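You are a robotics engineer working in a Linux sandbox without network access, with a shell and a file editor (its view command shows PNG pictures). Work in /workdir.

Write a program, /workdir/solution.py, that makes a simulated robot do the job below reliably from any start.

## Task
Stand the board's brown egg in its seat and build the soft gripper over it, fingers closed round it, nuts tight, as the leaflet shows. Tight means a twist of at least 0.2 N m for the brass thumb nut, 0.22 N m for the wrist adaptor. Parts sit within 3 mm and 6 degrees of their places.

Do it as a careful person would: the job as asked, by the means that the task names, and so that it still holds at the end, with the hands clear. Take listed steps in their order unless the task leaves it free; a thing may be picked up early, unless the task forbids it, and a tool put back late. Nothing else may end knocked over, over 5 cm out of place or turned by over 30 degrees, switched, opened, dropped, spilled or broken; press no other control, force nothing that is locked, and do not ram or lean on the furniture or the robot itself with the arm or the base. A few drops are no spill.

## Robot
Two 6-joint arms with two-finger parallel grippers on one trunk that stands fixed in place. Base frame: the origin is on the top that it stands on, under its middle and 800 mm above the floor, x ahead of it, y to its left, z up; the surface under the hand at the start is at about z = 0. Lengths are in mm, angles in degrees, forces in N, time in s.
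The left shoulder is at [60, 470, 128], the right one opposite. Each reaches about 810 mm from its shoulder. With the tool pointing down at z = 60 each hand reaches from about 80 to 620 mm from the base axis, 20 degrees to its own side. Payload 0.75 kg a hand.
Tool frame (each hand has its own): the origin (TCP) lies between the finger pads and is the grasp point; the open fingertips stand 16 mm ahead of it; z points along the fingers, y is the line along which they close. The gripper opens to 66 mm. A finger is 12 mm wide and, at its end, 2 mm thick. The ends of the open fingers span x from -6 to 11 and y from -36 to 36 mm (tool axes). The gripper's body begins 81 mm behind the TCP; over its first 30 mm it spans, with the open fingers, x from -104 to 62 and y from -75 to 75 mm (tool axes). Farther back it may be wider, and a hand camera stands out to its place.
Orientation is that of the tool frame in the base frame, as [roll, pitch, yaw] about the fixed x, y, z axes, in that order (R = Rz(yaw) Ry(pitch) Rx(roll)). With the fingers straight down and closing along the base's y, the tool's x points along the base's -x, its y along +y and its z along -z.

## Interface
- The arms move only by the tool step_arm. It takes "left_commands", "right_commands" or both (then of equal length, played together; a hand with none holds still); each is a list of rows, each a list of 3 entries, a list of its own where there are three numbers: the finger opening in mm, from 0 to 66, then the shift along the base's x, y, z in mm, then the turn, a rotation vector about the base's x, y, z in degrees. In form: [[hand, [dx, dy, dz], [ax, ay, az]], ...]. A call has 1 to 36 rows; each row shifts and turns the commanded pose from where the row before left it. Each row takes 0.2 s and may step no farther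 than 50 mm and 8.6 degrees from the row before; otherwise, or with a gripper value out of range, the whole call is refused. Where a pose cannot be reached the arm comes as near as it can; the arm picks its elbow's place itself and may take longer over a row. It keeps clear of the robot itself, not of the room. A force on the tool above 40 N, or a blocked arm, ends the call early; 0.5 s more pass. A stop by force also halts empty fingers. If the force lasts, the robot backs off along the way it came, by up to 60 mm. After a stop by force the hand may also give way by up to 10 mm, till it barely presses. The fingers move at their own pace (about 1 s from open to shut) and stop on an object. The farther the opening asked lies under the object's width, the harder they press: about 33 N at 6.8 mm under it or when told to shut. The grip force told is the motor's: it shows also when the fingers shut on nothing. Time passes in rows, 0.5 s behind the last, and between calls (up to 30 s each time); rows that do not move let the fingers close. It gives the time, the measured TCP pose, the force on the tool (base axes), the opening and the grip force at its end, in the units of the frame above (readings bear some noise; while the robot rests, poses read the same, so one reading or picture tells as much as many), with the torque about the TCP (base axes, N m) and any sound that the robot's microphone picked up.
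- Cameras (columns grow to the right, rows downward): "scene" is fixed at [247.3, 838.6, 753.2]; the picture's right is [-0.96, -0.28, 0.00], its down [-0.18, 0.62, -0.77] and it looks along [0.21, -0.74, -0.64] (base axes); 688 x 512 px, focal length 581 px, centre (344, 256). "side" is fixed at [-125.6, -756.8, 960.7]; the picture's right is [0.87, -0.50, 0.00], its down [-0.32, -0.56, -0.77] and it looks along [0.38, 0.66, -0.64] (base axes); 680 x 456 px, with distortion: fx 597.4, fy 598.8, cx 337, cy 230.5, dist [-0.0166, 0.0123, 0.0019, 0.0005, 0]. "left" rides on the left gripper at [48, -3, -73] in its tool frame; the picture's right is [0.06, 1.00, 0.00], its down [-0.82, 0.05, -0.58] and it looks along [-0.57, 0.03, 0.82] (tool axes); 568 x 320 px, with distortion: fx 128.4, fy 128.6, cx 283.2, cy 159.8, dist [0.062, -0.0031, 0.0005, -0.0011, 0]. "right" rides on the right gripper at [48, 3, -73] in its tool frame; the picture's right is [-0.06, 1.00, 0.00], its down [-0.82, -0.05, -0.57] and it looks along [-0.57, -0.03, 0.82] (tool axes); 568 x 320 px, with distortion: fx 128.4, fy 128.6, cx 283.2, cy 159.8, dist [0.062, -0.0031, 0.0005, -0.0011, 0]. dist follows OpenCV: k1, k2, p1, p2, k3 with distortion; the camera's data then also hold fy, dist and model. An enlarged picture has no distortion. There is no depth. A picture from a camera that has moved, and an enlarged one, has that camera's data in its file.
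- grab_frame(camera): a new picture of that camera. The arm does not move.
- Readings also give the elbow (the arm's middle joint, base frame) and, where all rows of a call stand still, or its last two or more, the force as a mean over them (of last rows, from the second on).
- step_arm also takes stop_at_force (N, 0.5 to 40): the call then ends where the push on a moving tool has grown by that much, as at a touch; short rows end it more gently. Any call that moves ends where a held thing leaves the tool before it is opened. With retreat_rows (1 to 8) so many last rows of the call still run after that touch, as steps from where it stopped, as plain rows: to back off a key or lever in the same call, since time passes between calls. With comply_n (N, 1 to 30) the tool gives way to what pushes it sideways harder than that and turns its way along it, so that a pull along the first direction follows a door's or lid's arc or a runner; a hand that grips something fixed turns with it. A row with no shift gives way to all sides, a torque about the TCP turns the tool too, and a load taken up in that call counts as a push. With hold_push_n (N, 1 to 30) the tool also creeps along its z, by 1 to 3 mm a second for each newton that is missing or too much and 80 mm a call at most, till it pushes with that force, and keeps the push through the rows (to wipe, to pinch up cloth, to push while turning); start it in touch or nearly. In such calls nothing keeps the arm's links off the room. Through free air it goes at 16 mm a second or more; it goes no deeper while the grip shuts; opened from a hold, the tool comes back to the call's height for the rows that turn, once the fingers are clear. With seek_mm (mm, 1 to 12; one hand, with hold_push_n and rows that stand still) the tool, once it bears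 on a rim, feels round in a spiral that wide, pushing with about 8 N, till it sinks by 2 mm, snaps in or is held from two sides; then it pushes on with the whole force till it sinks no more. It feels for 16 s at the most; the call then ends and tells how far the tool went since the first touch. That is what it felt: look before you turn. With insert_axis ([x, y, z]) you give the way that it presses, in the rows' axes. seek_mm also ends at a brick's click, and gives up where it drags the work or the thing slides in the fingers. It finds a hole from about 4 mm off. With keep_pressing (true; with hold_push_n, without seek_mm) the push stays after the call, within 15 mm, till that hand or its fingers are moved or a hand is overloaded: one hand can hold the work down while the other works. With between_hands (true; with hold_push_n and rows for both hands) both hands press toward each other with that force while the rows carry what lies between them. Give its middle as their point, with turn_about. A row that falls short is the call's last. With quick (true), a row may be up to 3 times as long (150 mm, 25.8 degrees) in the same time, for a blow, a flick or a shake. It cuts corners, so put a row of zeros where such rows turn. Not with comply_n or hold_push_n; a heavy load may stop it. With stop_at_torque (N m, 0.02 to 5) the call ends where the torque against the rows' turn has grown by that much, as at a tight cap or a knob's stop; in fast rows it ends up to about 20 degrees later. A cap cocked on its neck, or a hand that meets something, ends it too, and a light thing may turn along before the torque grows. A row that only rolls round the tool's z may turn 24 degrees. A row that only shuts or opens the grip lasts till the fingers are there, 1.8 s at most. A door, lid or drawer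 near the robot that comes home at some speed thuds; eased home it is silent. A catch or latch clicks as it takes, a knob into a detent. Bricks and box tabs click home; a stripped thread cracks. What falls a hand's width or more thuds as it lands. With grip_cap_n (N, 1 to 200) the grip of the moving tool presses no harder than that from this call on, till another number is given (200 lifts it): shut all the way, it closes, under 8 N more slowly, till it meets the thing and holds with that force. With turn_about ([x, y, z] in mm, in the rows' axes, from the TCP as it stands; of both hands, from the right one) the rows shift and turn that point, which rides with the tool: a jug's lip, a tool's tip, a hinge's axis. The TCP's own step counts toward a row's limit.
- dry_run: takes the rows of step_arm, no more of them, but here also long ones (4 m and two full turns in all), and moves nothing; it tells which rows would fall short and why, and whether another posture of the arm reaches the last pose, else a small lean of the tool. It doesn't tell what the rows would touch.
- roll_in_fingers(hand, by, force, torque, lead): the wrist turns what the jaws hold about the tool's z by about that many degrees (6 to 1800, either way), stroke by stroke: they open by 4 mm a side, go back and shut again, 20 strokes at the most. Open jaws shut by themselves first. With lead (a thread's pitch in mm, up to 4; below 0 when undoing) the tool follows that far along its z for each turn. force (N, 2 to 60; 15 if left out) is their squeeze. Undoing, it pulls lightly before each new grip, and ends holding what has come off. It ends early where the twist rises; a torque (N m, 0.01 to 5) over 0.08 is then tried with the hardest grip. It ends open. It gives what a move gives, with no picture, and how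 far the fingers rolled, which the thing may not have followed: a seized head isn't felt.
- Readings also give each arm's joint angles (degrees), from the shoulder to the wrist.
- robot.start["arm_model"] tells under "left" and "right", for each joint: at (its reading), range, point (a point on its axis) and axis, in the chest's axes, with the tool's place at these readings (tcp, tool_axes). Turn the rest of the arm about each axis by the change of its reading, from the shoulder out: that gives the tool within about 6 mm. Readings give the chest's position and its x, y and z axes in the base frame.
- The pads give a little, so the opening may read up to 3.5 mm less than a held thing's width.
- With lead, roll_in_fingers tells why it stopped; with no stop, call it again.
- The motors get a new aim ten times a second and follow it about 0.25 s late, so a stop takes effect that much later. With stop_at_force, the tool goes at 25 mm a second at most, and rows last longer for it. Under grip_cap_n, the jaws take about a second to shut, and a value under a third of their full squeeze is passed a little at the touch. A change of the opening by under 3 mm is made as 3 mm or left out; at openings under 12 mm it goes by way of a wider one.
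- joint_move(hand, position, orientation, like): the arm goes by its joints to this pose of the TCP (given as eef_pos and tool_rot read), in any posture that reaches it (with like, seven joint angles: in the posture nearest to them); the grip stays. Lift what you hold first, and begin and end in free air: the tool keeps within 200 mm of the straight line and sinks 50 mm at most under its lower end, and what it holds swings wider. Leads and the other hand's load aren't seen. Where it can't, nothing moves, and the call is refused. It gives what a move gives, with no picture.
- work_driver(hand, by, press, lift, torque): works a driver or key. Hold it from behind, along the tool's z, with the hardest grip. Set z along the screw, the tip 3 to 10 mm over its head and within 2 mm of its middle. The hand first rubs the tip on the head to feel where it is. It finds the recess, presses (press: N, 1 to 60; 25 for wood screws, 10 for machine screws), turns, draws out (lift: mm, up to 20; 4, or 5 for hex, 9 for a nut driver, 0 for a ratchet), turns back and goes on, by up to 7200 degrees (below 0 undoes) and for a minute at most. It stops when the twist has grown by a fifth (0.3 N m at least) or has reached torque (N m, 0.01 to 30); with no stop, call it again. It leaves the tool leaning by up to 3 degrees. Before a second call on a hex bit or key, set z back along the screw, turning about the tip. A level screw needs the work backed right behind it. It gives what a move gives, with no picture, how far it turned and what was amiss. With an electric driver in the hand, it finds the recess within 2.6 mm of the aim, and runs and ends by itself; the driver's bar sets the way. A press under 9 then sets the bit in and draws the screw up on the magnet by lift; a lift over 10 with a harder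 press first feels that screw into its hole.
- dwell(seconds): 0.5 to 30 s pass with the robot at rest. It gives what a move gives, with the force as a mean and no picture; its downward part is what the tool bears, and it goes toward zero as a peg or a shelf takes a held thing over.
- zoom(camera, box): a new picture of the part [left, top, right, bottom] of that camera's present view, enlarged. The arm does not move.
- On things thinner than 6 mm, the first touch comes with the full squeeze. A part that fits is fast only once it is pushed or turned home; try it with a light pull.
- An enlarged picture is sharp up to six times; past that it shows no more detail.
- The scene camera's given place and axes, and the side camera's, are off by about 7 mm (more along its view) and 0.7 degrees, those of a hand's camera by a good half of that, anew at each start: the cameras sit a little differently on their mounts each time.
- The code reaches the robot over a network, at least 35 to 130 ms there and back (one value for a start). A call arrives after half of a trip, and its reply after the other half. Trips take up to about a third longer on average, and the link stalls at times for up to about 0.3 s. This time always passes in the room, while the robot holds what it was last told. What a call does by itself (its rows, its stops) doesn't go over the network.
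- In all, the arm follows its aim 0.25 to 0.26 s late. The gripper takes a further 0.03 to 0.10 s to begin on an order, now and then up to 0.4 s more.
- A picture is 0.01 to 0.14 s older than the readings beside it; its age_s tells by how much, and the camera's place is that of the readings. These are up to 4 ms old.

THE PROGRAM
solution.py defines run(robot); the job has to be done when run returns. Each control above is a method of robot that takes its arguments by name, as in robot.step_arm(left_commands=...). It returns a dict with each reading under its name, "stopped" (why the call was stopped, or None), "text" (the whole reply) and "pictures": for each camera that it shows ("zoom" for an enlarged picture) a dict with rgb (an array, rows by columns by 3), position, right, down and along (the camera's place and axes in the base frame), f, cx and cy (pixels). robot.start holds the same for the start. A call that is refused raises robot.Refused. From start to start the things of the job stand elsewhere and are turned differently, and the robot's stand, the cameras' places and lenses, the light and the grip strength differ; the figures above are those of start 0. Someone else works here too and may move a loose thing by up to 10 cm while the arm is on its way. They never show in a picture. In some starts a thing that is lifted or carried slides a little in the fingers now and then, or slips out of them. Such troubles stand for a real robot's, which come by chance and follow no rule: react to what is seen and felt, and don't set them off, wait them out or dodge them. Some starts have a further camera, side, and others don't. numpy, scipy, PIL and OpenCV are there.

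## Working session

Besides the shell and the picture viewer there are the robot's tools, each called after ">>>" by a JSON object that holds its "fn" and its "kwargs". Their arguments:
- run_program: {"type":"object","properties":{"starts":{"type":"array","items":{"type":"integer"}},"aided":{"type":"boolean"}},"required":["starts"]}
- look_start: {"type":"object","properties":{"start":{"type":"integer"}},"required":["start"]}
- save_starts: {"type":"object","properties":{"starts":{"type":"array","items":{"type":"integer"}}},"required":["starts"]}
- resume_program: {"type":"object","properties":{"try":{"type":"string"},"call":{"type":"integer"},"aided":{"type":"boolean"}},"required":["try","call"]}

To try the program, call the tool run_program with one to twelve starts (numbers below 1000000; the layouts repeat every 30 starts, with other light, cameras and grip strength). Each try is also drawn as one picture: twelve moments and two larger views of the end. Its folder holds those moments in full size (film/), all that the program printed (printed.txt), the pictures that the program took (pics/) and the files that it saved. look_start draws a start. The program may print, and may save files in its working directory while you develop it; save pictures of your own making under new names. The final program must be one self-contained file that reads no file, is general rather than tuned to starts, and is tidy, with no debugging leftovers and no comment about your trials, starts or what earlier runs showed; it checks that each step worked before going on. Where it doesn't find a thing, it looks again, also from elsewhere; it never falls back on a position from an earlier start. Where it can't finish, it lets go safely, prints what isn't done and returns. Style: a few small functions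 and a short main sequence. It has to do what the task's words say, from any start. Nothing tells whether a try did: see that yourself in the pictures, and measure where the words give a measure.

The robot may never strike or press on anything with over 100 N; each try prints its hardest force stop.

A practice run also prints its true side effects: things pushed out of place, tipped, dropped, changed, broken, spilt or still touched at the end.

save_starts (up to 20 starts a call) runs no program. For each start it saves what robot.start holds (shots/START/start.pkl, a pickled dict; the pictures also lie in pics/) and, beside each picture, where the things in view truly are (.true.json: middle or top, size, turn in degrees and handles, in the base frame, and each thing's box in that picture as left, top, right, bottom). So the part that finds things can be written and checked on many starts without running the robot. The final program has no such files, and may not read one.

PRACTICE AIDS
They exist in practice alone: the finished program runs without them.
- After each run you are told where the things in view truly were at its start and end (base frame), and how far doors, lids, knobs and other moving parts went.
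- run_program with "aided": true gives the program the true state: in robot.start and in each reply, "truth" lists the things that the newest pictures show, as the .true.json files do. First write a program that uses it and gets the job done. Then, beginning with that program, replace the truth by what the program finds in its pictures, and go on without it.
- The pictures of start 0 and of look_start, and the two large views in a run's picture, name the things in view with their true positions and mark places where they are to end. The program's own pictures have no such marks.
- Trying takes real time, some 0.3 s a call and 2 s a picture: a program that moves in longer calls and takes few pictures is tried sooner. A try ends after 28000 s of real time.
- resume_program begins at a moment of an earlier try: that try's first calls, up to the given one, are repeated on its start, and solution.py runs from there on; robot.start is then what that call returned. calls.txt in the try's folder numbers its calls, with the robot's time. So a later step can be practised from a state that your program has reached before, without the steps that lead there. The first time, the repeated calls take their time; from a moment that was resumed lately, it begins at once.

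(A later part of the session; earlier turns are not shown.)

```bash
cd /workdir; cat src/e_arm.py
```

```text
# -------------------------------------------------------------------------------------------------- arms

UPPER_ARM, FOREARM, WRIST, BEND = 305.9, 300.0, 199.8, 11.31
LOW, HIGH = np.array([-100, -95, 23, -168, 14, -168]), np.array([100, 66, 165, 168, 121, 168])
FRICTION = np.array([.22, .55, .45, .12, .15, .22])
STIFFNESS = np.array([.8, 2, 1.4, .5, .5, .3])
PLAY = np.array([.05, .06, .1, .12, .12, .15])
WIDEST = 66
ROUGHLY = np.array([1, 1, 1, 1.5, 1.5, 1.5])
HAND = Shape().block(rect(-22, 26, -76, 76), -100, -76).block(rect(-112, -30, -22, 22), -135, -90)
HAND = HAND.block(rect(24, 62, -10, 10), -100, -75).block(rect(-32, 32, -32, 32), -225, -100).done()
LINK = Shape().block(rect(-34, 34, -34, 34), -25, 320).done()


def spin(axis, degrees):
    """Like about(), for the y or z axis, and quicker."""
    i, j = (2, 0) if axis is Y else (0, 1)
    T = np.tile(np.eye(4), np.shape(degrees) + (1, 1))
    T[..., i, i] = T[..., j, j] = np.cos(np.radians(degrees))
    T[..., j, i] = np.sin(np.radians(degrees))
    T[..., i, j] = -T[..., j, i]
    return T


def links(base, side, q):
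    """The frames of upper arm, forearm and tool at the joint angles q."""
    q1, q2, q3, q4, q5, q6 = np.moveaxis(q, -1, 0)
    upper = base @ spin(Z, side * q1) @ spin(Y, q2 + BEND)
    fore = upper @ along(Z, UPPER_ARM) @ spin(Y, q3 - BEND)
    wrist = fore @ along(Z, FOREARM) @ spin(Z, side * q4) @ spin(Y, q5) @ spin(Z, side * q6)
    return upper, fore, wrist @ along(Z, WRIST)


def joint_angles(base, side, tool):
    """The joint angles for a pose of the tool, with the elbow up and the wrist bent forward."""
    tool = inv(base) @ tool
    x, y, z = np.moveaxis(move(tool, -WRIST * Z), -1, 0)
    cos = (x * x + y * y + z * z - UPPER_ARM ** 2 - FOREARM ** 2) / (2 * UPPER_ARM * FOREARM)
    elbow = np.arccos(np.clip(cos, -1, 1))
    lean = np.arctan2(np.hypot(x, y), z) - np.arctan2(FOREARM * np.sin(elbow), UPPER_ARM + FOREARM * np.cos(elbow))
    waist, lean, elbow = np.degrees([np.arctan2(y, x), lean, elbow])
    R = spin(Y, -lean - elbow) @ spin(Z, -waist) @ tool
    roll, pitch, turn = np.degrees([np.arctan2(R[..., 1, 2], R[..., 0, 2]), np.arccos(R[..., 2, 2].clip(-1, 1)),
                                    np.arctan2(R[..., 2, 1], -R[..., 2, 0])])
    return np.stack([side * waist, lean - BEND, elbow + BEND, side * roll, pitch, side * turn], -1)


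def steps_between(a, b):
    """The shifts and turns, in the base's axes, that lead from the poses a to the poses b."""
    return np.concatenate([b[..., :3, 3] - a[..., :3, 3], twist(b @ inv(a))[..., 3:]], -1)


def leeway(q):
    """How far the joints are from the ends of their useful range. A nearly straight elbow steers badly."""
    return np.minimum((q - LOW) * (1, 1, .25, 1, 1, 1), HIGH - q).min(-1)


@lru_cache(64)
def hand_spheres(opening):
    """Spheres that cover the hand, as x, y, z and radius in the tool frame."""
    finger = [(x, y, z, 0) for z in (15.5, 11, 6, 0, -7, -15) for y in (.1 * (15.5 - z), 2 + .44 * (15.5 - z))
              for x in np.linspace(-.8 - .36 * (15.5 - z), 9 + .22 * (15.5 - z), 3 + (z < 8) + (z < -3))]
    finger += [(x, y, z, r) for y, z, r, xs in ((12, -24, 9, (-8, 1, 11)), (15, -37, 11, (-12, 1, 13)),
                                                (16, -53, 13, (-16, 1, 18)), (16, -70, 13, (-9, 9))) for x in xs]
    fingers = [(x, side * (y + opening / 2), z, r) for x, y, z, r in finger for side in (1, -1)]
    rail = [(x, y, z, 7) for x, z in ((-24, -97), (-13, -87), (13, -87), (24, -97)) for y in np.linspace(-69, 69, 13)]
    rail += [(x, y, z, 0) for x, z in ((-30, -96), (-19, -81), (19, -81), (30, -96)) for y in (-75, 75)]
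    cameras = [(x, y, z, 13.5) for x, z in ((-96, -111), (-78, -119)) for y in (-10, 10)]
    cameras += [(x, y, z, 2) for x, z in ((-109, -116), (-101, -97), (-64, -114)) for y in (-19, 19)]
    body = [(53, -83, 12.5), (35, -84, 7), (-33, -94, 11), (-52, -125, 13), (-24, -120, 21), (-2, -120, 20),
            (0, -160, 36), (0, -200, 40)]
    return np.array(fingers + rail + cameras + [(x, 0, z, r) for x, z, r in body])


class Arm:
    """One arm: its motors' angles, and the errors that tell where its tool truly is."""

    def __init__(self, robot, name):
        self.robot, self.name, self.side = robot, name, 1 if name == 'right' else -1
        chest = frame(np.array(robot.start['chest axes']).T, robot.start['chest position'])
        self.shoulder = pose(at=move(chest, np.array(robot.start['arm_model'][name]['point'][1])))
        self.errors = np.zeros(18)  # the shoulder's twist, the joints' offsets, the joints' passing play
        self.parent, self.span, self.load, self.moored = None, slice(0), None, False
        self.travel, self.opening, self.girth, self.snaps, self.q = 0, WIDEST, 0, 0, np.zeros(6)
        self.read(robot.start)

    def read(self, reply):
        axes = Rotation.from_euler('xyz', reply[self.name + '_tool_rot'], degrees=True).as_matrix()
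        self.reading = frame(axes, reply[self.name + '_eef_pos'])
        before, self.q = self.q, joint_angles(self.shoulder, self.side, self.reading)
        self.travel += abs(self.q - before).sum()
        self.width = float(np.clip(reply[self.name + '_grip_width'], 0, WIDEST))
        self.snaps += 'snap' in str(reply.get('heard'))
        self.force = np.array(reply[self.name + '_wrist_force'])
        self.torque = np.array(reply[self.name + '_wrist_torque'])
        wrists = self.tool(self.q + .01 * np.eye(7, 6, -1)) @ along(Z, -WRIST)
        torques = steps_between(wrists[0], wrists[1:]) / .01 @ np.r_[np.degrees(self.force) / 1000, self.torque]
        if not self.moored:  # the forces read falsely while the hand grips something that is screwed down
            self.lag = np.clip(.3 * np.tanh((self.q - before) / .3) * FRICTION - torques / STIFFNESS, -FRICTION, FRICTION)

    def frames(self, q, errors=None):
        errors = self.errors if errors is None else errors
        return links(self.shoulder @ untwist(errors[..., :6]), self.side, q + errors[..., 6:12] + errors[..., 12:])

    def tool(self, q):
        return self.frames(q)[2]

    def joints(self, tool):
        base = self.shoulder @ untwist(self.errors[:6])
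        return joint_angles(base, self.side, tool) - self.errors[6:12] - self.errors[12:]

    def world(self):
        return self.tool(self.q)

    def slope(self):
        return twist(inv(self.world()) @ self.frames(self.q, self.errors + .01 * np.eye(18))[2]).T / .01

    def nudge(self, step):
        self.errors = self.errors + step

    def bodies(self):
        upper, fore, tool = self.frames(self.q)
        return [(jaws_shape(round(self.width)), tool), (HAND, tool), (LINK, fore), (LINK, upper)]

    def spheres(self, q, opening=None, laden=True):
        """Centres and radii of spheres that cover the arm and its load at each of the joint angles q."""
        _, fore, tool = self.frames(q)
        hand = hand_spheres(round(self.width if opening is None else opening))
        if laden and self.load is not None:
            hand = np.r_[hand, np.pad(move(self.load.local, self.load.shape.points), ((0, 0), (0, 1)))]
        centres = np.concatenate([move(tool, hand[:, :3]), move(fore, np.outer(range(0, 300, 50), Z))], -2)
        return centres, np.r_[hand[:, 3], [42] * 6]

    def play(self, steps, rest=0, **options):
        """Runs rows of shift and turn, and then some still rows. Tells why they were stopped, if at all."""
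        splits = 1 + (norm(steps.reshape(-1, 2, 3), axis=2) / (49, 25 if 'quick' in options else 8.5)).max(1).astype(int)
        steps = np.pad(np.repeat(steps / splits[:, None], splits, 0), ((0, rest), (0, 0)))
        rows = [[float(self.opening), step[:3].tolist(), step[3:].tolist()] for step in steps]
        for first in range(0, len(rows), 36):
            reply = self.robot.step_arm(**{self.name + '_commands': rows[first:first + 36]}, **options)
            self.read(reply)
            if reply['stopped']:
                break
        return reply['stopped']

    def follow(self, path, lags, **options):
        """Runs through joint angles, a row each, aiming past them by the lags and by the sag under gravity."""
        _, fore, tool = links(self.shoulder, self.side, path[:, None] + .01 * np.eye(7, 6, -1))
        heights = .05 * fore[..., 2, 3] + .145 * move(tool, -96 * Z)[..., 2]
        aims = links(self.shoulder, self.side, path + lags + (heights[:, 1:] - heights[:, :1]) / .01 / STIFFNESS)[2]
        self.lag = lags[-1]
        return self.play(steps_between(aims[:-1], aims[1:]), **options)

    def send(self, path, **options):
        """Runs along a path of joint angles, and pushes each joint through its friction."""
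        path, lags = np.r_[[self.q], path], [self.lag]
        for step in np.diff(path, axis=0):
            lags.append(np.clip(lags[-1] + step * FRICTION / .15, -FRICTION, FRICTION))
        return self.follow(path, lags, **options)

    def set_jaws(self, opening, squeeze=None):
        self.opening, self.moored = min(opening, WIDEST), False
        self.play(np.zeros((0, 6)), rest=1, **({} if squeeze is None else {'grip_cap_n': squeeze}))

    def gripping(self):
        """Whether the jaws are still kept apart by what they closed on."""
        return self.width > .7 * self.girth - 3

    def push(self, axis, force, rest, **options):
        return self.play(np.zeros((0, 6)), rest, hold_push_n=force, insert_axis=axis.tolist(), **options)

    def press(self, axis, force):
        """Creeps along an axis till the tool pushes with this force and gets no farther."""
        for _ in range(6):
            before = self.world()
            if self.push(axis, force, 6) or (self.world() - before)[:3, 3] @ axis < .4:
                break

    def ease(self, axis):
        """Takes off a push, which would otherwise stay."""
        for _ in range(3):
            if self.bearing(axis) > 3:
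                self.push(axis, 1, 12)

    def feel(self, axis, force, width):
        """Feels round on a rim for the opening."""
        self.push(axis, force, 2, seek_mm=width)

    def bearing(self, axis):
        """The force with which the tool bears on something along an axis, beyond the joints' friction."""
        rates = self.joints(pose(at=axis) @ self.world()) - self.q
        return -self.force @ axis - 1000 * np.radians(abs(rates)) @ (FRICTION * STIFFNESS)

    def error(self, held, goal):
        return twist(inv(goal) @ self.world() @ held)

    def correct(self, held, goal, tolerance, **options):
        """One small step that brings a frame held by the tool near its goal, in spite of friction and scatter."""
        rng, probes = np.random.default_rng(0), self.tool(self.q + .01 * np.eye(6))
        error = self.error(held, goal) / tolerance
        effect = (twist(inv(goal) @ probes @ held) / tolerance - error) / .01
        forward = steps_between(self.world(), probes) / .01
        best, scatter = -error @ np.linalg.solve(effect, forward), rng.normal(size=(32, 1, 6))
        longest = max(3, norm(best[:3]))
        lags = (self.lag + .3 * FRICTION * rng.normal(size=scatter.shape)).clip(-FRICTION, FRICTION)
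        for size in (1.5, .7, .3):
            steps = best + size * rng.normal(size=(200, 6)) * (1, 1, 1, .2, .2, .2)
            steps[::2, 3:] = 0
            steps *= np.minimum(1, longest / norm(steps[:, :3], axis=1))[:, None]
            sizes = norm(steps.reshape(-1, 2, 3), axis=2)
            sizes = np.minimum(.8 * sizes, (.35, .27) + sizes * (.12, 0)).repeat(3, 1)
            pushes = (steps + sizes * scatter) @ np.linalg.inv(forward)
            moves = pushes + .8 * (lags - (lags + pushes).clip(-FRICTION, FRICTION))
            best = steps[np.hypot(.8, norm(error + moves @ effect, axis=2)).mean(0).argmin()]
        return self.play(best[None], **options)

    def lead(self, held, goals, tolerance=ROUGHLY):
        """Takes a held frame through poses that lie close together. It gives up where it meets resistance."""
        for goal in goals:
            way = unit((goal - self.world() @ held)[:3, 3])
            if self.correct(held, goal, tolerance) or self.bearing(way) > 11:
                self.ease(way)
                raise Setback(f'the {self.name} hand met something')

    def settle(self, held, goal, tolerance, tries=10):
        """Brings a held frame within the tolerance of its goal, as far as it can."""
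        for _ in range(tries):
            if abs(self.error(held, goal) / tolerance).max() > 1:
                self.lead(held, [goal], tolerance)

    def glide(self, held, start, goal, stride=12):
        """Leads a held frame along a straight way."""
        way = twist(inv(start) @ goal)
        count = int(max(norm(way[:3]) / stride, norm(way[3:]) / 5)) + 1
        self.lead(held, start @ untwist(np.outer(np.arange(1, count + 1) / count, way)))

    def near(self, q):
        return norm(self.error(pose(), self.tool(q)) / np.repeat((16, 4), 3)) < 1

    def paced(self, waypoints, speed):
        """Joint angles through the waypoints, a row apart at this speed, starting and ending softly."""
        waypoints = np.r_[[self.q], np.reshape(waypoints, (-1, 6))]
        fine = np.concatenate([np.linspace(a, b, 12, endpoint=False) for a, b in zip(waypoints, waypoints[1:])]
                              + [waypoints[-1:]])
        tools = self.tool(fine)
        steps = twist(inv(tools[:-1]) @ tools[1:])
        rows = np.max([norm(steps[:, :3], axis=1) / (.2 * speed), norm(steps[:, 3:], axis=1) / min(6.5, speed / 12),
                       abs(np.diff(fine, axis=0)).max(1) / 12], axis=0)
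        rows = np.r_[0, np.cumsum(rows + 1e-9)]
        count = int(np.ceil(rows[-1]))
        pace = np.r_[.4, np.ones(count - 1), .6] if count > 2 else np.ones(count)
        marks = np.cumsum(pace) / pace.sum() * rows[-1]
        return np.stack([np.interp(marks, rows, column) for column in fine.T], 1)
```

```bash
cd /workdir; cut -c1-200 runs/048_start127/log.txt | awk '/peek before/{f=1} f' | head -150
```

```text
   peek before 319 t 378 4
   peek dwell 321 t 409 4
   peek dwell 323 t 439 4
   peek dwell 325 t 470 4
    stroke left worth 16.3 lean 10 angle 165
    stroke right worth -0.2 lean 0 angle -8
   see 328 left board True score 0.81 seen 104 sur 1 step [-0.1  0.6  0.1  0.  -0.  -0.2] doubt [1.5 1.4 0.7 0.2 0.2 0.2]
   see 328 left palm True score 0.80 seen 264 sur 0 step [-0.3 -0.1  0.2 -0.   0.   0. ] doubt [1.1 1.3 0.5 0.1 0.1 0.8]
   see 328 left stand True score 0.81 seen 34 sur 0 step [ 0.   0.   0.1 -0.  -0.  -0. ] doubt [0.3 0.3 0.4 0.1 0.1 0.2]
   see 329 left nut True score 0.82 seen 212 sur 1 step [-0.2 -0.1 -0.5  0.7  0.7 -0. ] doubt [0.3 0.4 1.5 1.  1.  0.1]
   see 333 left board True score 0.78 seen 104 sur 1 step [-0.  -0.4 -0.2  0.  -0.  -0. ] doubt [1.  1.1 0.7 0.1 0.1 0.2]
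   see 333 left palm True score 0.78 seen 297 sur 1 step [0.1 0.  0.1 0.  0.1 0. ] doubt [0.3 0.5 0.4 0.1 0.1 0.2]
   see 333 left stand True score 0.79 seen 47 sur 1 step [ 0.   0.   0.2 -0.  -0.  -0. ] doubt [0.2 0.3 0.3 0.1 0.1 0.1]
   see 334 left nut True score 0.82 seen 210 sur 3 step [0.1 0.2 0.4 0.4 0.2 0. ] doubt [0.3 0.3 0.7 0.6 0.6 0.1]
   see 339 left palm True score 0.77 seen 234 sur 2 step [-0.  -0.9  0.2 -0.2 -0.1  0.1] doubt [0.7 0.7 0.7 0.2 0.2 0.2]
   see 339 left stand True score 0.64 seen 38 sur 1 step [-0.2  0.4 -0.2  0.1  0.   0.1] doubt [0.3 0.5 0.4 0.1 0.1 0.1]
   see 339 left nut True score 0.86 seen 121 sur 4 step [-0.1 -0.1 -0.3 -0.7  0.6 -0. ] doubt [0.3 0.3 0.6 0.5 0.5 0.1]
   EGG 343 t 486 step_arm tilt 5 [360.0, 100.0, 83.0] -60.0
   peek regrip 344 t 486 5
    wind 345 t 490 [-0.8,-0.5,8.4 F-10,10,1 T0.02/0.01 w24.8] -> [-0.1,0.6,8.0 F6,-5,5 T0.08/0.10 w24.8] tilt 0.9 stand [-0.8  0.5  0.2] h 167.2 
    wind 346 t 492 [-0.1,0.6,8.0 F6,-5,5 T0.08/0.10 w24.8] -> [1.7,0.4,8.0 F-11,10,-0 T0.09/0.15 w24.6] tilt 0.8 stand [-0.8  0.5  0.2] h 167.2 
   peek stroke 347 t 492 5
   see 350 left palm True score 0.78 seen 247 sur 5 step [ 0.4 -1.3 -0.1 -0.2  0.  -0.2] doubt [0.8 0.8 0.7 0.2 0.2 0.3]
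   see 350 left stand True score 0.68 seen 46 sur 2 step [-0.2  0.4 -0.2  0.1  0.   0.1] doubt [0.3 0.5 0.3 0.1 0.1 0.2]
   see 350 left nut True score 0.85 seen 120 sur 2 step [ 0.  -0.2 -0.1 -0.5  0.4 -0. ] doubt [0.2 0.2 0.6 0.5 0.5 0.1]
   peek regrip 353 t 499 5
    wind 354 t 504 [0.2,-0.3,7.8 F-3,4,-1 T-0.05/-0.07 w24.6] -> [0.6,-0.3,7.5 F3,-2,-1 T0.05/0.09 w24.4] tilt 0.7 stand [-0.7  0.3  0.2] h 166.6 
    wind 355 t 507 [0.6,-0.3,7.5 F3,-2,-1 T0.05/0.09 w24.4] -> [0.7,-0.1,7.2 F-9,7,-8 T0.09/0.11 w24.4] tilt 1.1 stand [-0.7  0.3  0.2] h 166.6 
   peek stroke 356 t 507 5
   see 359 left palm True score 0.78 seen 249 sur 4 step [ 0.1 -1.1 -0.3 -0.2  0.1 -0.1] doubt [0.8 0.8 0.7 0.2 0.2 0.3]
   see 359 left stand True score 0.67 seen 46 sur 1 step [-0.1  0.2 -0.1  0.   0.   0.1] doubt [0.3 0.4 0.3 0.1 0.1 0.2]
   see 359 left nut True score 0.84 seen 119 sur 1 step [-0.  -0.1 -0.  -0.3  0.2 -0. ] doubt [0.2 0.2 0.6 0.5 0.5 0.2]
   peek regrip 364 t 516 5
    wind 365 t 519 [-0.1,-0.3,8.5 F-10,9,1 T0.11/0.10 w24.8] -> [0.5,0.4,7.9 F4,-5,3 T0.04/0.08 w24.8] tilt 0.5 stand [-0.6  0.1  0.2] h 166.0 
   EGG 366 t 522 step_arm tilt 6 [361.0, 99.0, 83.0] -60.0
    wind 366 t 522 [0.5,0.4,7.9 F4,-5,3 T0.04/0.08 w24.8] -> [1.2,-0.0,7.4 F-10,8,0 T0.06/0.10 w24.8] tilt 0.3 stand [-0.6  0.1  0.2] h 166.0 
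   peek stroke 367 t 522 6
   see 370 left palm True score 0.78 seen 244 sur 3 step [ 0.3 -0.8 -0.  -0.2  0.1 -0. ] doubt [0.8 0.8 0.7 0.2 0.2 0.3]
   see 370 left stand True score 0.67 seen 45 sur 2 step [-0.1  0.5 -0.3  0.1  0.   0.1] doubt [0.3 0.5 0.3 0.1 0.1 0.2]
   see 370 left nut True score 0.85 seen 120 sur 1 step [-0.1 -0.  -0.2 -0.2  0.3 -0. ] doubt [0.2 0.3 0.6 0.5 0.5 0.2]
   peek regrip 376 t 532 6
    wind 377 t 536 [-0.1,-1.0,6.8 F6,-8,6 T0.06/0.04 w24.3] -> [-0.1,0.6,6.4 F4,-4,-0 T0.10/0.13 w24.3] tilt 0.6 stand [-0.5 -0.1  0.2] h 165.4 
    wind 378 t 539 [-0.1,0.6,6.4 F4,-4,-0 T0.10/0.13 w24.3] -> [1.5,0.6,6.4 F-11,8,-8 T0.07/0.12 w24.3] tilt 0.9 stand [-0.5 -0.1  0.2] h 165.4 
   peek stroke 379 t 539 6
   see 382 left palm True score 0.78 seen 243 sur 3 step [ 0.4 -0.7  0.1 -0.2  0.  -0.1] doubt [0.8 0.8 0.7 0.2 0.2 0.3]
   see 382 left stand True score 0.68 seen 45 sur 3 step [-0.2  0.5 -0.3  0.1  0.1  0.1] doubt [0.3 0.5 0.3 0.1 0.1 0.2]
   see 382 left nut True score 0.84 seen 120 sur 1 step [-0.1  0.1 -0.  -0.3  0.2  0. ] doubt [0.2 0.3 0.6 0.5 0.5 0.2]
   peek regrip 384 t 545 6
    wind 385 t 549 [0.3,0.1,7.8 F2,-0,3 T-0.02/-0.01 w24.9] -> [0.5,-0.3,7.3 F8,-6,4 T0.01/0.05 w24.8] tilt 0.6 stand [-0.3 -0.2  0.3] h 164.9 
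   EGG 386 t 552 step_arm tilt 7 [361.0, 99.0, 83.0] -60.0
    wind 386 t 552 [0.5,-0.3,7.3 F8,-6,4 T0.01/0.05 w24.8] -> [0.4,-0.5,6.7 F-8,7,-3 T0.11/0.10 w24.8] tilt 0.3 stand [-0.3 -0.2  0.3] h 164.9 
   peek stroke 387 t 552 7
   see 390 left palm True score 0.79 seen 247 sur 2 step [-0.  -0.4  0.1 -0.1  0.1 -0.1] doubt [0.8 0.8 0.7 0.2 0.2 0.3]
   see 390 left stand True score 0.68 seen 49 sur 1 step [-0.1  0.3 -0.2  0.1  0.   0.1] doubt [0.3 0.4 0.3 0.1 0.1 0.2]
   see 390 left nut True score 0.86 seen 119 sur 0 step [-0.  -0.   0.  -0.3 -0.   0. ] doubt [0.2 0.3 0.6 0.5 0.5 0.2]
   peek regrip 394 t 560 7
    wind 395 t 563 [-0.1,-0.4,7.1 F10,-12,4 T0.05/0.06 w24.3] -> [-0.1,0.7,6.5 F9,-11,4 T-0.00/0.07 w24.4] tilt 0.7 stand [-0.3 -0.3  0.3] h 164.4 
    wind 396 t 566 [-0.1,0.7,6.5 F9,-11,4 T-0.00/0.07 w24.4] -> [1.1,1.7,6.4 F-12,8,-2 T-0.01/0.12 w24.4] tilt 1.0 stand [-0.3 -0.3  0.3] h 164.4 
   peek stroke 397 t 566 7
   send 399 left 12 rows from [ 38.4  41.1  30.9  17.5 110.2 -83.8] to [ 46.1  38.6  35.   -4.1 106.7  82. ] miss [-0.1  3.4 -6.8 -0.1  4.6 -0.9] F [ 1.6 -0.9  1.7] None time: 569.9 | left_eef_pos: [4
   see 400 left palm True score 0.78 seen 242 sur 2 step [ 0.   0.2  0.  -0.1  0.1  0.3] doubt [0.8 0.8 0.7 0.2 0.2 0.3]
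   see 400 left stand True score 0.73 seen 47 sur 2 step [-0.   0.4 -0.2  0.1 -0.   0.1] doubt [0.3 0.5 0.3 0.1 0.1 0.2]
   see 400 left nut True score 0.86 seen 120 sur 1 step [-0.   0.   0.1 -0.3 -0.1  0. ] doubt [0.3 0.3 0.6 0.5 0.5 0.2]
   peek regrip 404 t 573 7
    wind 405 t 578 [0.4,1.1,6.5 F2,-1,-1 T-0.08/-0.08 w24.8] -> [0.5,0.7,6.1 F7,-6,-0 T0.04/0.07 w24.9] tilt 0.6 stand [-0.3 -0.1  0.5] h 163.9 
   EGG 406 t 580 step_arm tilt 8 [361.0, 100.0, 83.0] -59.0
    wind 406 t 580 [0.5,0.7,6.1 F7,-6,-0 T0.04/0.07 w24.9] -> [0.1,0.5,5.8 F-12,9,-1 T0.11/0.10 w24.9] tilt 0.6 stand [-0.3 -0.1  0.5] h 163.9 
   peek stroke 407 t 580 8
   see 410 left palm True score 0.78 seen 237 sur 2 step [-0.4  0.4  0.2 -0.1  0.1  0.1] doubt [0.8 0.8 0.7 0.2 0.2 0.3]
   see 410 left stand True score 0.68 seen 43 sur 1 step [-0.   0.3 -0.2  0.  -0.   0.1] doubt [0.3 0.5 0.3 0.1 0.1 0.2]
   see 410 left nut True score 0.86 seen 120 sur 1 step [-0.   0.1 -0.2 -0.4 -0.   0. ] doubt [0.3 0.3 0.6 0.5 0.5 0.2]
   peek regrip 413 t 587 8
    wind 414 t 591 [0.5,-0.2,8.2 F-11,13,-0 T-0.12/-0.14 w24.3] -> [0.6,0.2,8.0 F6,-5,3 T0.09/0.10 w24.3] tilt 0.6 stand [-0.5  0.1  0.7] h 163.3 
    wind 415 t 594 [0.6,0.2,8.0 F6,-5,3 T0.09/0.10 w24.3] -> [1.0,0.2,7.6 F-9,7,-0 T0.10/0.15 w24.3] tilt 0.4 stand [-0.5  0.1  0.7] h 163.3 
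   peek stroke 416 t 594 8
   see 419 left palm True score 0.79 seen 248 sur 2 step [ 0.3 -0.5 -0.1 -0.1  0.1  0. ] doubt [0.8 0.8 0.7 0.2 0.2 0.3]
   see 419 left stand True score 0.68 seen 46 sur 2 step [-0.1  0.3 -0.2  0.   0.   0.1] doubt [0.3 0.4 0.3 0.1 0.1 0.2]
   see 419 left nut True score 0.86 seen 119 sur 0 step [-0.  -0.  -0.  -0.1 -0.1 -0. ] doubt [0.3 0.3 0.7 0.5 0.5 0.1]
   peek regrip 422 t 601 8
   EGG 423 t 605 step_arm tilt 9 [361.0, 100.0, 83.0] -59.0
    wind 423 t 605 [-0.3,-0.5,9.5 F-10,10,0 T-0.05/-0.07 w24.8] -> [-0.3,1.1,9.2 F4,-2,2 T0.05/0.10 w24.9] tilt 0.7 stand [-0.3  0.   0.8] h 162.7 
    wind 424 t 608 [-0.3,1.1,9.2 F4,-2,2 T0.05/0.10 w24.9] -> [1.2,0.7,9.0 F-11,8,-0 T0.06/0.14 w24.8] tilt 1.3 stand [-0.3  0.   0.8] h 162.7 
   peek stroke 425 t 608 9
   see 428 left palm True score 0.76 seen 243 sur 1 step [ 0.2 -0.5  0.1 -0.1  0.  -0.1] doubt [0.8 0.8 0.7 0.2 0.2 0.3]
   see 428 left stand True score 0.67 seen 42 sur 2 step [-0.1  0.4 -0.2  0.1  0.   0.1] doubt [0.3 0.4 0.3 0.1 0.1 0.2]
   see 428 left nut True score 0.84 seen 120 sur 0 step [-0.   0.1 -0.  -0.2  0.1  0. ] doubt [0.3 0.3 0.6 0.5 0.5 0.2]
   peek regrip 431 t 614 9
    wind 432 t 619 [1.0,-0.6,7.8 F-1,1,4 T-0.05/-0.06 w24.3] -> [0.8,-0.6,7.5 F8,-7,6 T0.06/0.07 w24.3] tilt 0.9 stand [-0.3 -0.1  0.8] h 162.2 
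    wind 433 t 622 [0.8,-0.6,7.5 F8,-7,6 T0.06/0.07 w24.3] -> [0.8,-0.3,7.1 F-7,7,-5 T0.15/0.14 w24.3] tilt 0.7 stand [-0.3 -0.1  0.8] h 162.2 
   peek stroke 434 t 622 9
   see 437 left palm True score 0.78 seen 246 sur 3 step [ 0.4 -1.   0.  -0.1  0.  -0.2] doubt [0.8 0.8 0.7 0.2 0.2 0.3]
   see 437 left stand True score 0.71 seen 45 sur 3 step [-0.2  0.5 -0.3  0.1  0.   0.1] doubt [0.3 0.4 0.3 0.1 0.1 0.2]
   see 437 left nut True score 0.86 seen 120 sur 0 step [ 0.  -0.1 -0.  -0.2  0.  -0. ] doubt [0.3 0.3 0.7 0.5 0.5 0.2]
   peek regrip 439 t 628 9
   EGG 440 t 631 step_arm tilt 10 [361.0, 99.0, 83.0] -59.0
    wind 440 t 631 [-0.0,-0.1,8.6 F-8,10,-1 T-0.12/-0.14 w24.8] -> [-0.2,0.6,8.5 F8,-8,7 T0.09/0.11 w24.8] tilt 0.4 stand [-0.1 -0.4  0.7] h 161.6 
    wind 441 t 633 [-0.2,0.6,8.5 F8,-8,7 T0.09/0.11 w24.8] -> [-0.5,0.9,8.3 F8,-5,6 T0.05/0.09 w24.8] tilt 0.4 stand [-0.1 -0.4  0.7] h 161.6 
    wind 442 t 635 [-0.5,0.9,8.3 F8,-5,6 T0.05/0.09 w24.8] -> [0.1,0.9,8.2 F-8,8,0 T0.09/0.16 w24.8] tilt 0.6 stand [-0.1 -0.4  0.7] h 161.6 
    wind 443 t 636 [0.1,0.9,8.2 F-8,8,0 T0.09/0.16 w24.8] -> [0.7,0.4,7.9 F-9,9,-0 T0.14/0.14 w24.8] tilt 0.0 stand [-0.1 -0.4  0.7] h 161.6 
   peek stroke 444 t 636 10
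   see 447 left palm True score 0.78 seen 245 sur 1 step [-0.5 -0.5  0.1 -0.1  0.1 -0.1] doubt [0.8 0.8 0.7 0.2 0.2 0.3]
   see 447 left stand True score 0.68 seen 44 sur 2 step [-0.1  0.4 -0.2  0.1  0.   0.1] doubt [0.3 0.4 0.3 0.1 0.1 0.2]
   see 447 left nut True score 0.85 seen 120 sur 0 step [-0.  -0.  -0.1 -0.2  0.   0. ] doubt [0.3 0.3 0.7 0.5 0.5 0.2]
   peek regrip 450 t 643 10
    wind 451 t 646 [0.3,-0.7,5.7 F4,-3,6 T-0.02/-0.03 w24.3] -> [0.3,-0.1,5.2 F8,-7,7 T0.08/0.09 w24.3] tilt 0.2 stand [-0.2 -0.5  0.8] h 161.1 
    wind 452 t 648 [0.3,-0.1,5.2 F8,-7,7 T0.08/0.09 w24.3] -> [0.5,0.1,4.9 F10,-7,4 T0.03/0.07 w24.3] tilt 0.1 stand [-0.2 -0.5  0.8] h 161.1 
    wind 453 t 650 [0.5,0.1,4.9 F10,-7,4 T0.03/0.07 w24.3] -> [0.5,0.3,5.1 F-7,7,-5 T0.03/0.15 w24.3] tilt 0.4 stand [-0.2 -0.5  0.8] h 161.1 
   EGG 454 t 651 step_arm tilt 11 [361.0, 99.0, 83.0] -59.0
    wind 454 t 651 [0.5,0.3,5.1 F-7,7,-5 T0.03/0.15 w24.3] -> [0.3,0.1,4.9 F-3,5,-4 T0.14/0.09 w24.3] tilt 0.1 stand [-0.2 -0.5  0.8] h 161.1 
   peek stroke 455 t 651 11
   see 458 left palm True score 0.79 seen 244 sur 1 step [-0.4 -0.4 -0.1 -0.   0.1 -0.2] doubt [0.8 0.8 0.7 0.2 0.2 0.3]
   see 458 left stand True score 0.69 seen 47 sur 1 step [-0.   0.3 -0.2  0.  -0.   0.1] doubt [0.3 0.4 0.3 0.1 0.1 0.2]
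   see 458 left nut True score 0.85 seen 119 sur 0 step [-0.  0. -0. -0. -0.  0.] doubt [0.3 0.3 0.7 0.5 0.5 0.1]
   peek regrip 460 t 657 11
    wind 461 t 660 [-0.0,-0.3,7.1 F-10,11,0 T-0.06/-0.08 w24.8] -> [0.0,0.1,6.9 F8,-8,6 T0.07/0.10 w24.8] tilt 0.3 stand [-0.3 -0.6  0.7] h 160.5 
    wind 462 t 662 [0.0,0.1,6.9 F8,-8,6 T0.07/0.10 w24.8] -> [0.5,0.1,6.8 F9,-6,5 T0.06/0.07 w24.8] tilt 0.2 stand [-0.3 -0.6  0.7] h 160.5 
    wind 463 t 664 [0.5,0.1,6.8 F9,-6,5 T0.06/0.07 w24.8] -> [0.3,-0.2,6.8 F-2,2,-0 T0.09/0.09 w24.8] tilt 0.1 stand [-0.3 -0.6  0.7] h 160.5 
    wind 464 t 665 [0.3,-0.2,6.8 F-2,2,-0 T0.09/0.09 w24.8] -> [0.6,-0.4,6.3 F-8,6,1 T0.12/0.15 w24.8] tilt 0.2 stand [-0.3 -0.6  0.7] h 160.5 
   peek stroke 465 t 665 11
   see 468 left palm True score 0.78 seen 246 sur 1 step [-0.4 -0.7 -0.  -0.1  0.1 -0.2] doubt [0.8 0.8 0.7 0.2 0.2 0.3]
   see 468 left stand True score 0.69 seen 45 sur 1 step [-0.1  0.3 -0.2  0.   0.   0.1] doubt [0.3 0.4 0.3 0.1 0.1 0.2]
   see 468 left nut True score 0.86 seen 121 sur 0 step [-0.1 -0.   0.  -0.1 -0.2  0. ] doubt [0.3 0.3 0.7 0.5 0.5 0.1]
   peek regrip 471 t 672 11
   send 472 left 6 rows from [ 46.1  37.8  37.3  -3.8 105.   82.7] to [44.8 29.8 51.5  0.  92.  38.2] miss [ 0.9  3.2 -5.5 -2.4  5.3 21.9] F [-2.7  3.9 -1.3] stopped in row 4 (left hand): the torque g
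    wind 472 t 674 [-0.5,-0.8,7.4 F-9,10,0 T-0.08/-0.09 w24.4] -> [-0.5,-0.5,7.2 F-3,4,-1 T-0.20/-0.19 w24.4] tilt 0.1 stand [-0.4 -0.7  0.7] h 160.1 (left hand): the torque grew by the amount asked; 
    tighten 476 0.21 [-0.5,-0.6,7.1 F7,-8,7 T0.16/0.16 w24.3] [-0.5,-0.6,7.1 F6,-7,7 T0.21/0.20 w24.3] [-0.4,-0.6,7.1 F5,-6,6 T0.20/0.20 w24.3] [-0.4,-0.5,7.0 F2,-3,3 T0.20/0.21 w24.3]
   send 477 left 6 rows from [45.6 32.  47.8 -2.1 95.6 53.2] to [42.9 27.4 55.6  5.2 87.7  6.5] miss [ 2.1  2.8 -5.  -5.7  5.  35. ] F [-6.9  7.  -1. ] stopped in row 3 (left hand): the torque grew by
    wind 477 t 679 [-0.4,-0.5,7.0 F2,-3,3 T0.20/0.21 w24.3] -> [-0.6,-0.4,7.0 F-7,7,-1 T-0.28/-0.28 w24.4] tilt 0.1 stand [-0.4 -0.7  0.7] h 160.1 (left hand): the torque grew by the amount asked; the
    tighten 479 0.48 [-0.6,-0.4,7.0 F0,-2,2 T0.44/0.43 w24.3] [-0.6,-0.1,7.1 F-3,2,-0 T0.48/0.48 w24.4]
   peek stroke 480 t 681 11
screw nut calls 318-486 t 686 cpu 4.7 
   see 487 left board True score 0.77 seen 264 sur 1 step [-0.9 -0.8  0.  -0.   0.  -0. ] doubt [1.3 1.4 0.7 0.2 0.2 0.3]
   see 487 left palm True score 0.77 seen 205 sur 0 step [ 0.2 -0.1 -0.   0.  -0.  -0.3] doubt [1.2 6.2 0.3 0.1 0.1 5. ]
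   see 487 left stand None score 0.58 seen 19 sur 0 step [ 0.  0.  0.  0. -0. -0.] doubt [0.3 0.3 0.3 0.1 0.1 0.2]
   see 488 left palm True score 0.86 seen 68 sur 0 step [-0.  0. -0.  0.  0.  0.] doubt [0.1 0.1 0.3 0.1 0.1 0.2]
   see 488 left nut True score 0.84 seen 156 sur 3 step [ 0.2  0.4 -0.3  0.3  0.4  0.1] doubt [0.3 0.3 0.7 0.5 0.5 0.1]
    misfit 0.5 mm 1.3 deg [-0.4 -0.2 -0.5 -0.8  1.  -0.5] doubt [0.2 0.2 0.5 0.4 0.4 0. ] stand [ 0.2 -0.5  0.4] board [365.9  99.1   0. ]
    TRUTH inspect seat [-16, -16, 49] y58 t0; egg [-16, -14, 83] y-60 t11; palm [-23, -28, 203] y150 t0; nut [54, -16, 190] y42 t0; stand [377, 97, 110] y-90 t0
inspect nut calls 486-488 t 686 cpu 0.8 
CHECKPOINT 488 t 686 wall 1350 cpu 78 {'step_arm': [313, 973, 582], 'grab_frame': [42, 34, 0], 'zoom': [130, 123, 0], 'dwell': [3, 91, 92]}
FIT nut 2
easiest calls 488-488 t 686 cpu 0.9 nut [-32.  124.5   7.9] tilt 1 left theta 10 tilt 11 rest None
   see 490 left board True score 0.82 seen 170 sur 2 step [-0.3  0.2 -0.1  0.   0.1  0.2] doubt [1.1 0.9 0.8 0.1 0.2 0.2]
   see 490 left palm True score 0.76 seen 148 sur 2 step [-0.1 -0.2  0.4 -0.  -0.1 -0.1] doubt [0.4 0.3 0.4 0.1 0.1 0.2]
   see 490 left stand True score 0.82 seen 190 sur 4 step [-0.3  0.3  0.   0.   0.  -0.2] doubt [0.2 0.3 0.2 0.1 0.1 0.1]
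   see 493 left board True score 0.84 seen 185 sur 1 step [-0.2 -0.1 -0.  -0.1  0.1  0.1] doubt [0.7 1.1 1.  0.2 0.1 0.2]
   see 493 left palm True score 0.77 seen 140 sur 0 step [ 0.   0.   0.1  0.   0.  -0. ] doubt [0.2 0.4 0.4 0.1 0.1 0.1]
   see 493 left stand True score 0.81 seen 120 sur 2 step [-0.   0.4 -0.1  0.  -0.  -0. ] doubt [0.2 0.3 0.2 0.1 0.1 0.1]
    identify ['nut'] 48 evidence 9.3 score 0.78 like 0.85 at [-33.3 124.3   6.7] tilt 2
    identify ['nut'] 2 evidence 9.2 score 0.77 like 0.84 at [-33.3 123.9   6.3] tilt 2
```

```bash
cd /workdir; for d in runs/048_start*/; do echo $d; grep -E "EGG|^FIT|^(pick|release|insert|nestle|screw) .*calls" $d/log.txt | sed -E 's/step_arm//; s/ cpu.*//; s/\[.*\]//' | tr -s ' ' | tr '\n' '|' | cut -c1-1100; echo; done; for d in runs/047_start*/; do echo -n "$d "; grep "TRUTH inspect" $d/log.txt | grep -oE "egg \[[^]]*\] y[-0-9]+ t[0-9]+" | sed -E 's/.* t//' | tr '\n' ' '; echo; done
```

```text
runs/048_start120/
FIT seat 1|pick seat calls 40-55 t 105|insert calls 68-107 t 145|release calls 107-113 t 150|FIT egg 1|pick egg calls 121-133 t 169| EGG 135 t 170 tilt 1 94.0| EGG 138 t 180 tilt 22 -99.0| EGG 139 t 182 tilt 1 -87.0| EGG 147 t 185 tilt 0 -86.0| EGG 151 t 186 tilt 1 -86.0| EGG 152 t 187 tilt 0 -86.0| EGG 159 t 191 tilt 1 -86.0| EGG 163 t 192 tilt 0 -86.0| EGG 166 t 194 tilt 1 -86.0| EGG 170 t 197 tilt 0 -86.0| EGG 171 t 198 tilt 1 -86.0| EGG 173 t 200 tilt 0 -86.0| EGG 175 t 201 tilt 1 -86.0|nestle calls 147-176 t 203|release calls 176-184 t 209|FIT palm 1|pick palm calls 197-215 t 245|insert calls 227-274 t 290|release calls 274-280 t 295|FIT nut 1|pick nut calls 288-305 t 319|insert calls 317-350 t 350|release calls 350-356 t 356| EGG 459 t 572 tilt 2 -83.0|screw nut calls 356-531 t 659|FIT nut 2|pick nut calls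 539-555 t 684| EGG 597 t 718 tilt 3 -83.0|insert calls 568-600 t 722|release calls 600-606 t 728|

runs/048_start122/
FIT seat 1|pick seat calls 40-54 t 108|insert calls 67-101 t 140|release calls 101-109 t 147|FIT egg 1|pick egg calls 123-136 t 181| EGG 138 t 182 tilt 13 -89.0| EGG 145 t 189 tilt 17 -134.0| EGG 153 t 193 tilt 3 -134.0| EGG 154 t 194 tilt 2 -134.0| EGG 171 t 205 tilt 3 -135.0| EGG 176 t 207 tilt 1 -134.0|nestle calls 149-178 t 209|release calls 178-186 t 216|FIT palm 1|pick palm calls 200-217 t 252| EGG 245 t 273 tilt 2 -134.0|insert calls 229-246 t 273|release calls 246-252 t 278|FIT nut 1|pick nut calls 260-275 t 309|insert calls 288-309 t 341|release calls 309-315 t 346| EGG 382 t 504 tilt 3 -135.0| EGG 408 t 533 tilt 4 -136.0| EGG 431 t 560 tilt 5 -136.0|screw nut calls 315-542 t 683|FIT nut 2|pick nut calls 551-566 t 714|insert calls 579-611 t 752|release calls 611-617 t 757|

runs/048_start125/
FIT seat 1|pick seat calls 43-55 t 116|insert calls 68-98 t 153|release calls 98-106 t 160|FIT egg 1|pick egg calls 120-132 t 187| EGG 134 t 188 tilt 2 -89.0| EGG 137 t 194 tilt 1 -89.0| EGG 145 t 198 tilt 2 -90.0| EGG 150 t 200 tilt 3 -90.0| EGG 151 t 201 tilt 2 -90.0| EGG 155 t 204 tilt 3 -90.0| EGG 158 t 206 tilt 2 -90.0| EGG 182 t 222 tilt 3 -90.0| EGG 183 t 222 tilt 2 -90.0| EGG 186 t 225 tilt 1 -90.0| EGG 188 t 227 tilt 0 -90.0|nestle calls 145-188 t 227| EGG 189 t 228 tilt 1 -90.0|release calls 188-194 t 232|FIT palm 1|pick palm calls 207-223 t 268|insert calls 235-249 t 289|release calls 249-255 t 294|FIT nut 1|pick nut calls 263-280 t 322| EGG 325 t 352 tilt 2 -90.0|insert calls 292-328 t 355|release calls 328-334 t 361| EGG 470 t 606 tilt 3 -91.0| EGG 527 t 671 tilt 4 -91.0| EGG 586 t 729 tilt 5 -91.0|screw nut calls 334-597 t 738|FIT nut 2|pick nut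 calls 605-622 t 768| EGG 659 t 795 tilt 6 -92.0|insert calls 634-660 t 795|release calls 660-666 t 801|

runs/048_start127/
FIT seat 1|pick seat calls 43-58 t 140|insert calls 71-100 t 173|release calls 100-106 t 178|FIT egg 1|pick egg calls 117-129 t 205| EGG 131 t 207 tilt 2 -89.0| EGG 134 t 212 tilt 3 -60.0| EGG 146 t 218 tilt 4 -60.0| EGG 154 t 225 tilt 3 -60.0| EGG 161 t 229 tilt 2 -60.0| EGG 173 t 237 tilt 3 -60.0|nestle calls 142-175 t 240| EGG 176 t 241 tilt 4 -61.0|release calls 175-181 t 245|FIT palm 1|pick palm calls 194-207 t 276|insert calls 219-243 t 308|release calls 243-249 t 314|FIT nut 1|pick nut calls 257-272 t 340|insert calls 284-312 t 372|release calls 312-318 t 378| EGG 343 t 486 tilt 5 -60.0| EGG 366 t 522 tilt 6 -60.0| EGG 386 t 552 tilt 7 -60.0| EGG 406 t 580 tilt 8 -59.0| EGG 423 t 605 tilt 9 -59.0| EGG 440 t 631 tilt 10 -59.0| EGG 454 t 651 tilt 11 -59.0|screw nut calls 318-486 t 686|FIT nut 2|pick nut calls 494-506 t 710|insert calls 518-544 t 741|release calls 544-550 t 747|

runs/048_start128/
FIT seat 1|pick seat calls 43-57 t 116|insert calls 70-189 SETBACK the seat does not go home|release calls 213-219 t 292|pick seat calls 225-241 t 316|insert calls 254-297 t 364|release calls 297-303 t 369|FIT egg 1|pick egg calls 314-326 t 395| EGG 328 t 397 tilt 1 -35.0| EGG 339 t 409 tilt 2 131.0| EGG 357 t 420 tilt 3 131.0| EGG 359 t 422 tilt 2 131.0| EGG 364 t 426 tilt 1 130.0| EGG 365 t 427 tilt 2 130.0|nestle calls 340-374 t 434| EGG 375 t 435 tilt 3 130.0|release calls 374-382 t 441|FIT palm 1|pick palm calls 395-407 t 468| EGG 453 t 503 tilt 4 130.0|insert calls 419-456 t 506|release calls 456-462 t 512|FIT nut 1|pick nut calls 470-483 t 533| EGG 532 t 570 tilt 5 130.0|insert calls 495-533 t 570|release calls 533-539 t 576| EGG 583 t 709 tilt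 6 130.0| EGG 599 t 728 tilt 7 130.0| EGG 622 t 758 tilt 8 130.0| EGG 642 t 786 tilt 9 130.0| EGG 660 t 810 tilt 10 129.0| EGG 670 t 823 tilt 11 129.0| EGG 695 t 852 tilt 12 129.0|screw nut calls 539-736 t 895|FIT nut 2|pick nut calls 744-756 t 916|insert calls 768-801 t 954|release calls 801-807 t 960|

runs/048_start129/
FIT seat 1|pick seat calls 43-58 t 118|insert calls 71-114 t 160|release calls 114-122 t 167|FIT egg 1|pick egg calls 130-146 t 202| EGG 148 t 204 tilt 1 -173.0| EGG 151 t 213 tilt 12 -40.0| EGG 152 t 216 tilt 1 -113.0| EGG 156 t 218 tilt 2 -114.0| EGG 159 t 219 tilt 0 -114.0| EGG 160 t 219 tilt 1 -113.0| EGG 174 t 227 tilt 2 -114.0|nestle calls 160-175 t 228| EGG 176 t 229 tilt 6 -114.0|release calls 175-183 t 235|pick egg calls 214-226 t 278| EGG 230 t 280 tilt 1 -114.0| EGG 240 t 286 tilt 0 -114.0| EGG 241 t 286 tilt 1 -113.0|nestle calls 226-243 t 289|release calls 243-249 t 294|FIT palm 1|pick palm calls 263-275 t 325|insert calls 287-307 t 348|release calls 307-313 t 354|FIT nut 1|pick nut calls 321-334 t 380|insert calls 346-363 t 401|release calls 363-369 t 406| EGG 447 t 572 tilt 2 -114.0| EGG 505 t 633 tilt 3 -114.0| EGG 531 t 659 zoom tilt 4 -115.0| EGG 564 t 693 tilt 5 -115.0|screw nut calls 369-722 t 849|FIT nut 2|pick nut calls 730-744 t 870|insert calls 756-804 t 911|release calls 804-810 t 917|

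runs/047_start100/ 1 1 
runs/047_start101/ 2 3 5 5 6 6 
runs/047_start103/ 1 1 1 1 2 2 2 3 3 5 6 7 9 
runs/047_start112/ 1 1 3 6 6 6 6 6 6 6 6 6 
runs/047_start115/ 1 1 4 4 4 4 4 4 4 4 4 4 4 4 4 4 
runs/047_start119/ 0 0 6 6 6 6 6 6 6 6 6 6 6 6 6 6 6 6 6 
runs/047_start90/ 4 4 10 11 12 
runs/047_start92/ 10 10 13 8 7 
runs/047_start95/ 4 4 13 13 13 13 13 
runs/047_start97/ 6 8 13 13 12 12 12 12 12 12 12 12 12 12 12 12 12 
runs/047_start98/ 3 3 
runs/047_start99/ 2 3 12 12 12 12 12 12 12 12 12 12 12 12 
```

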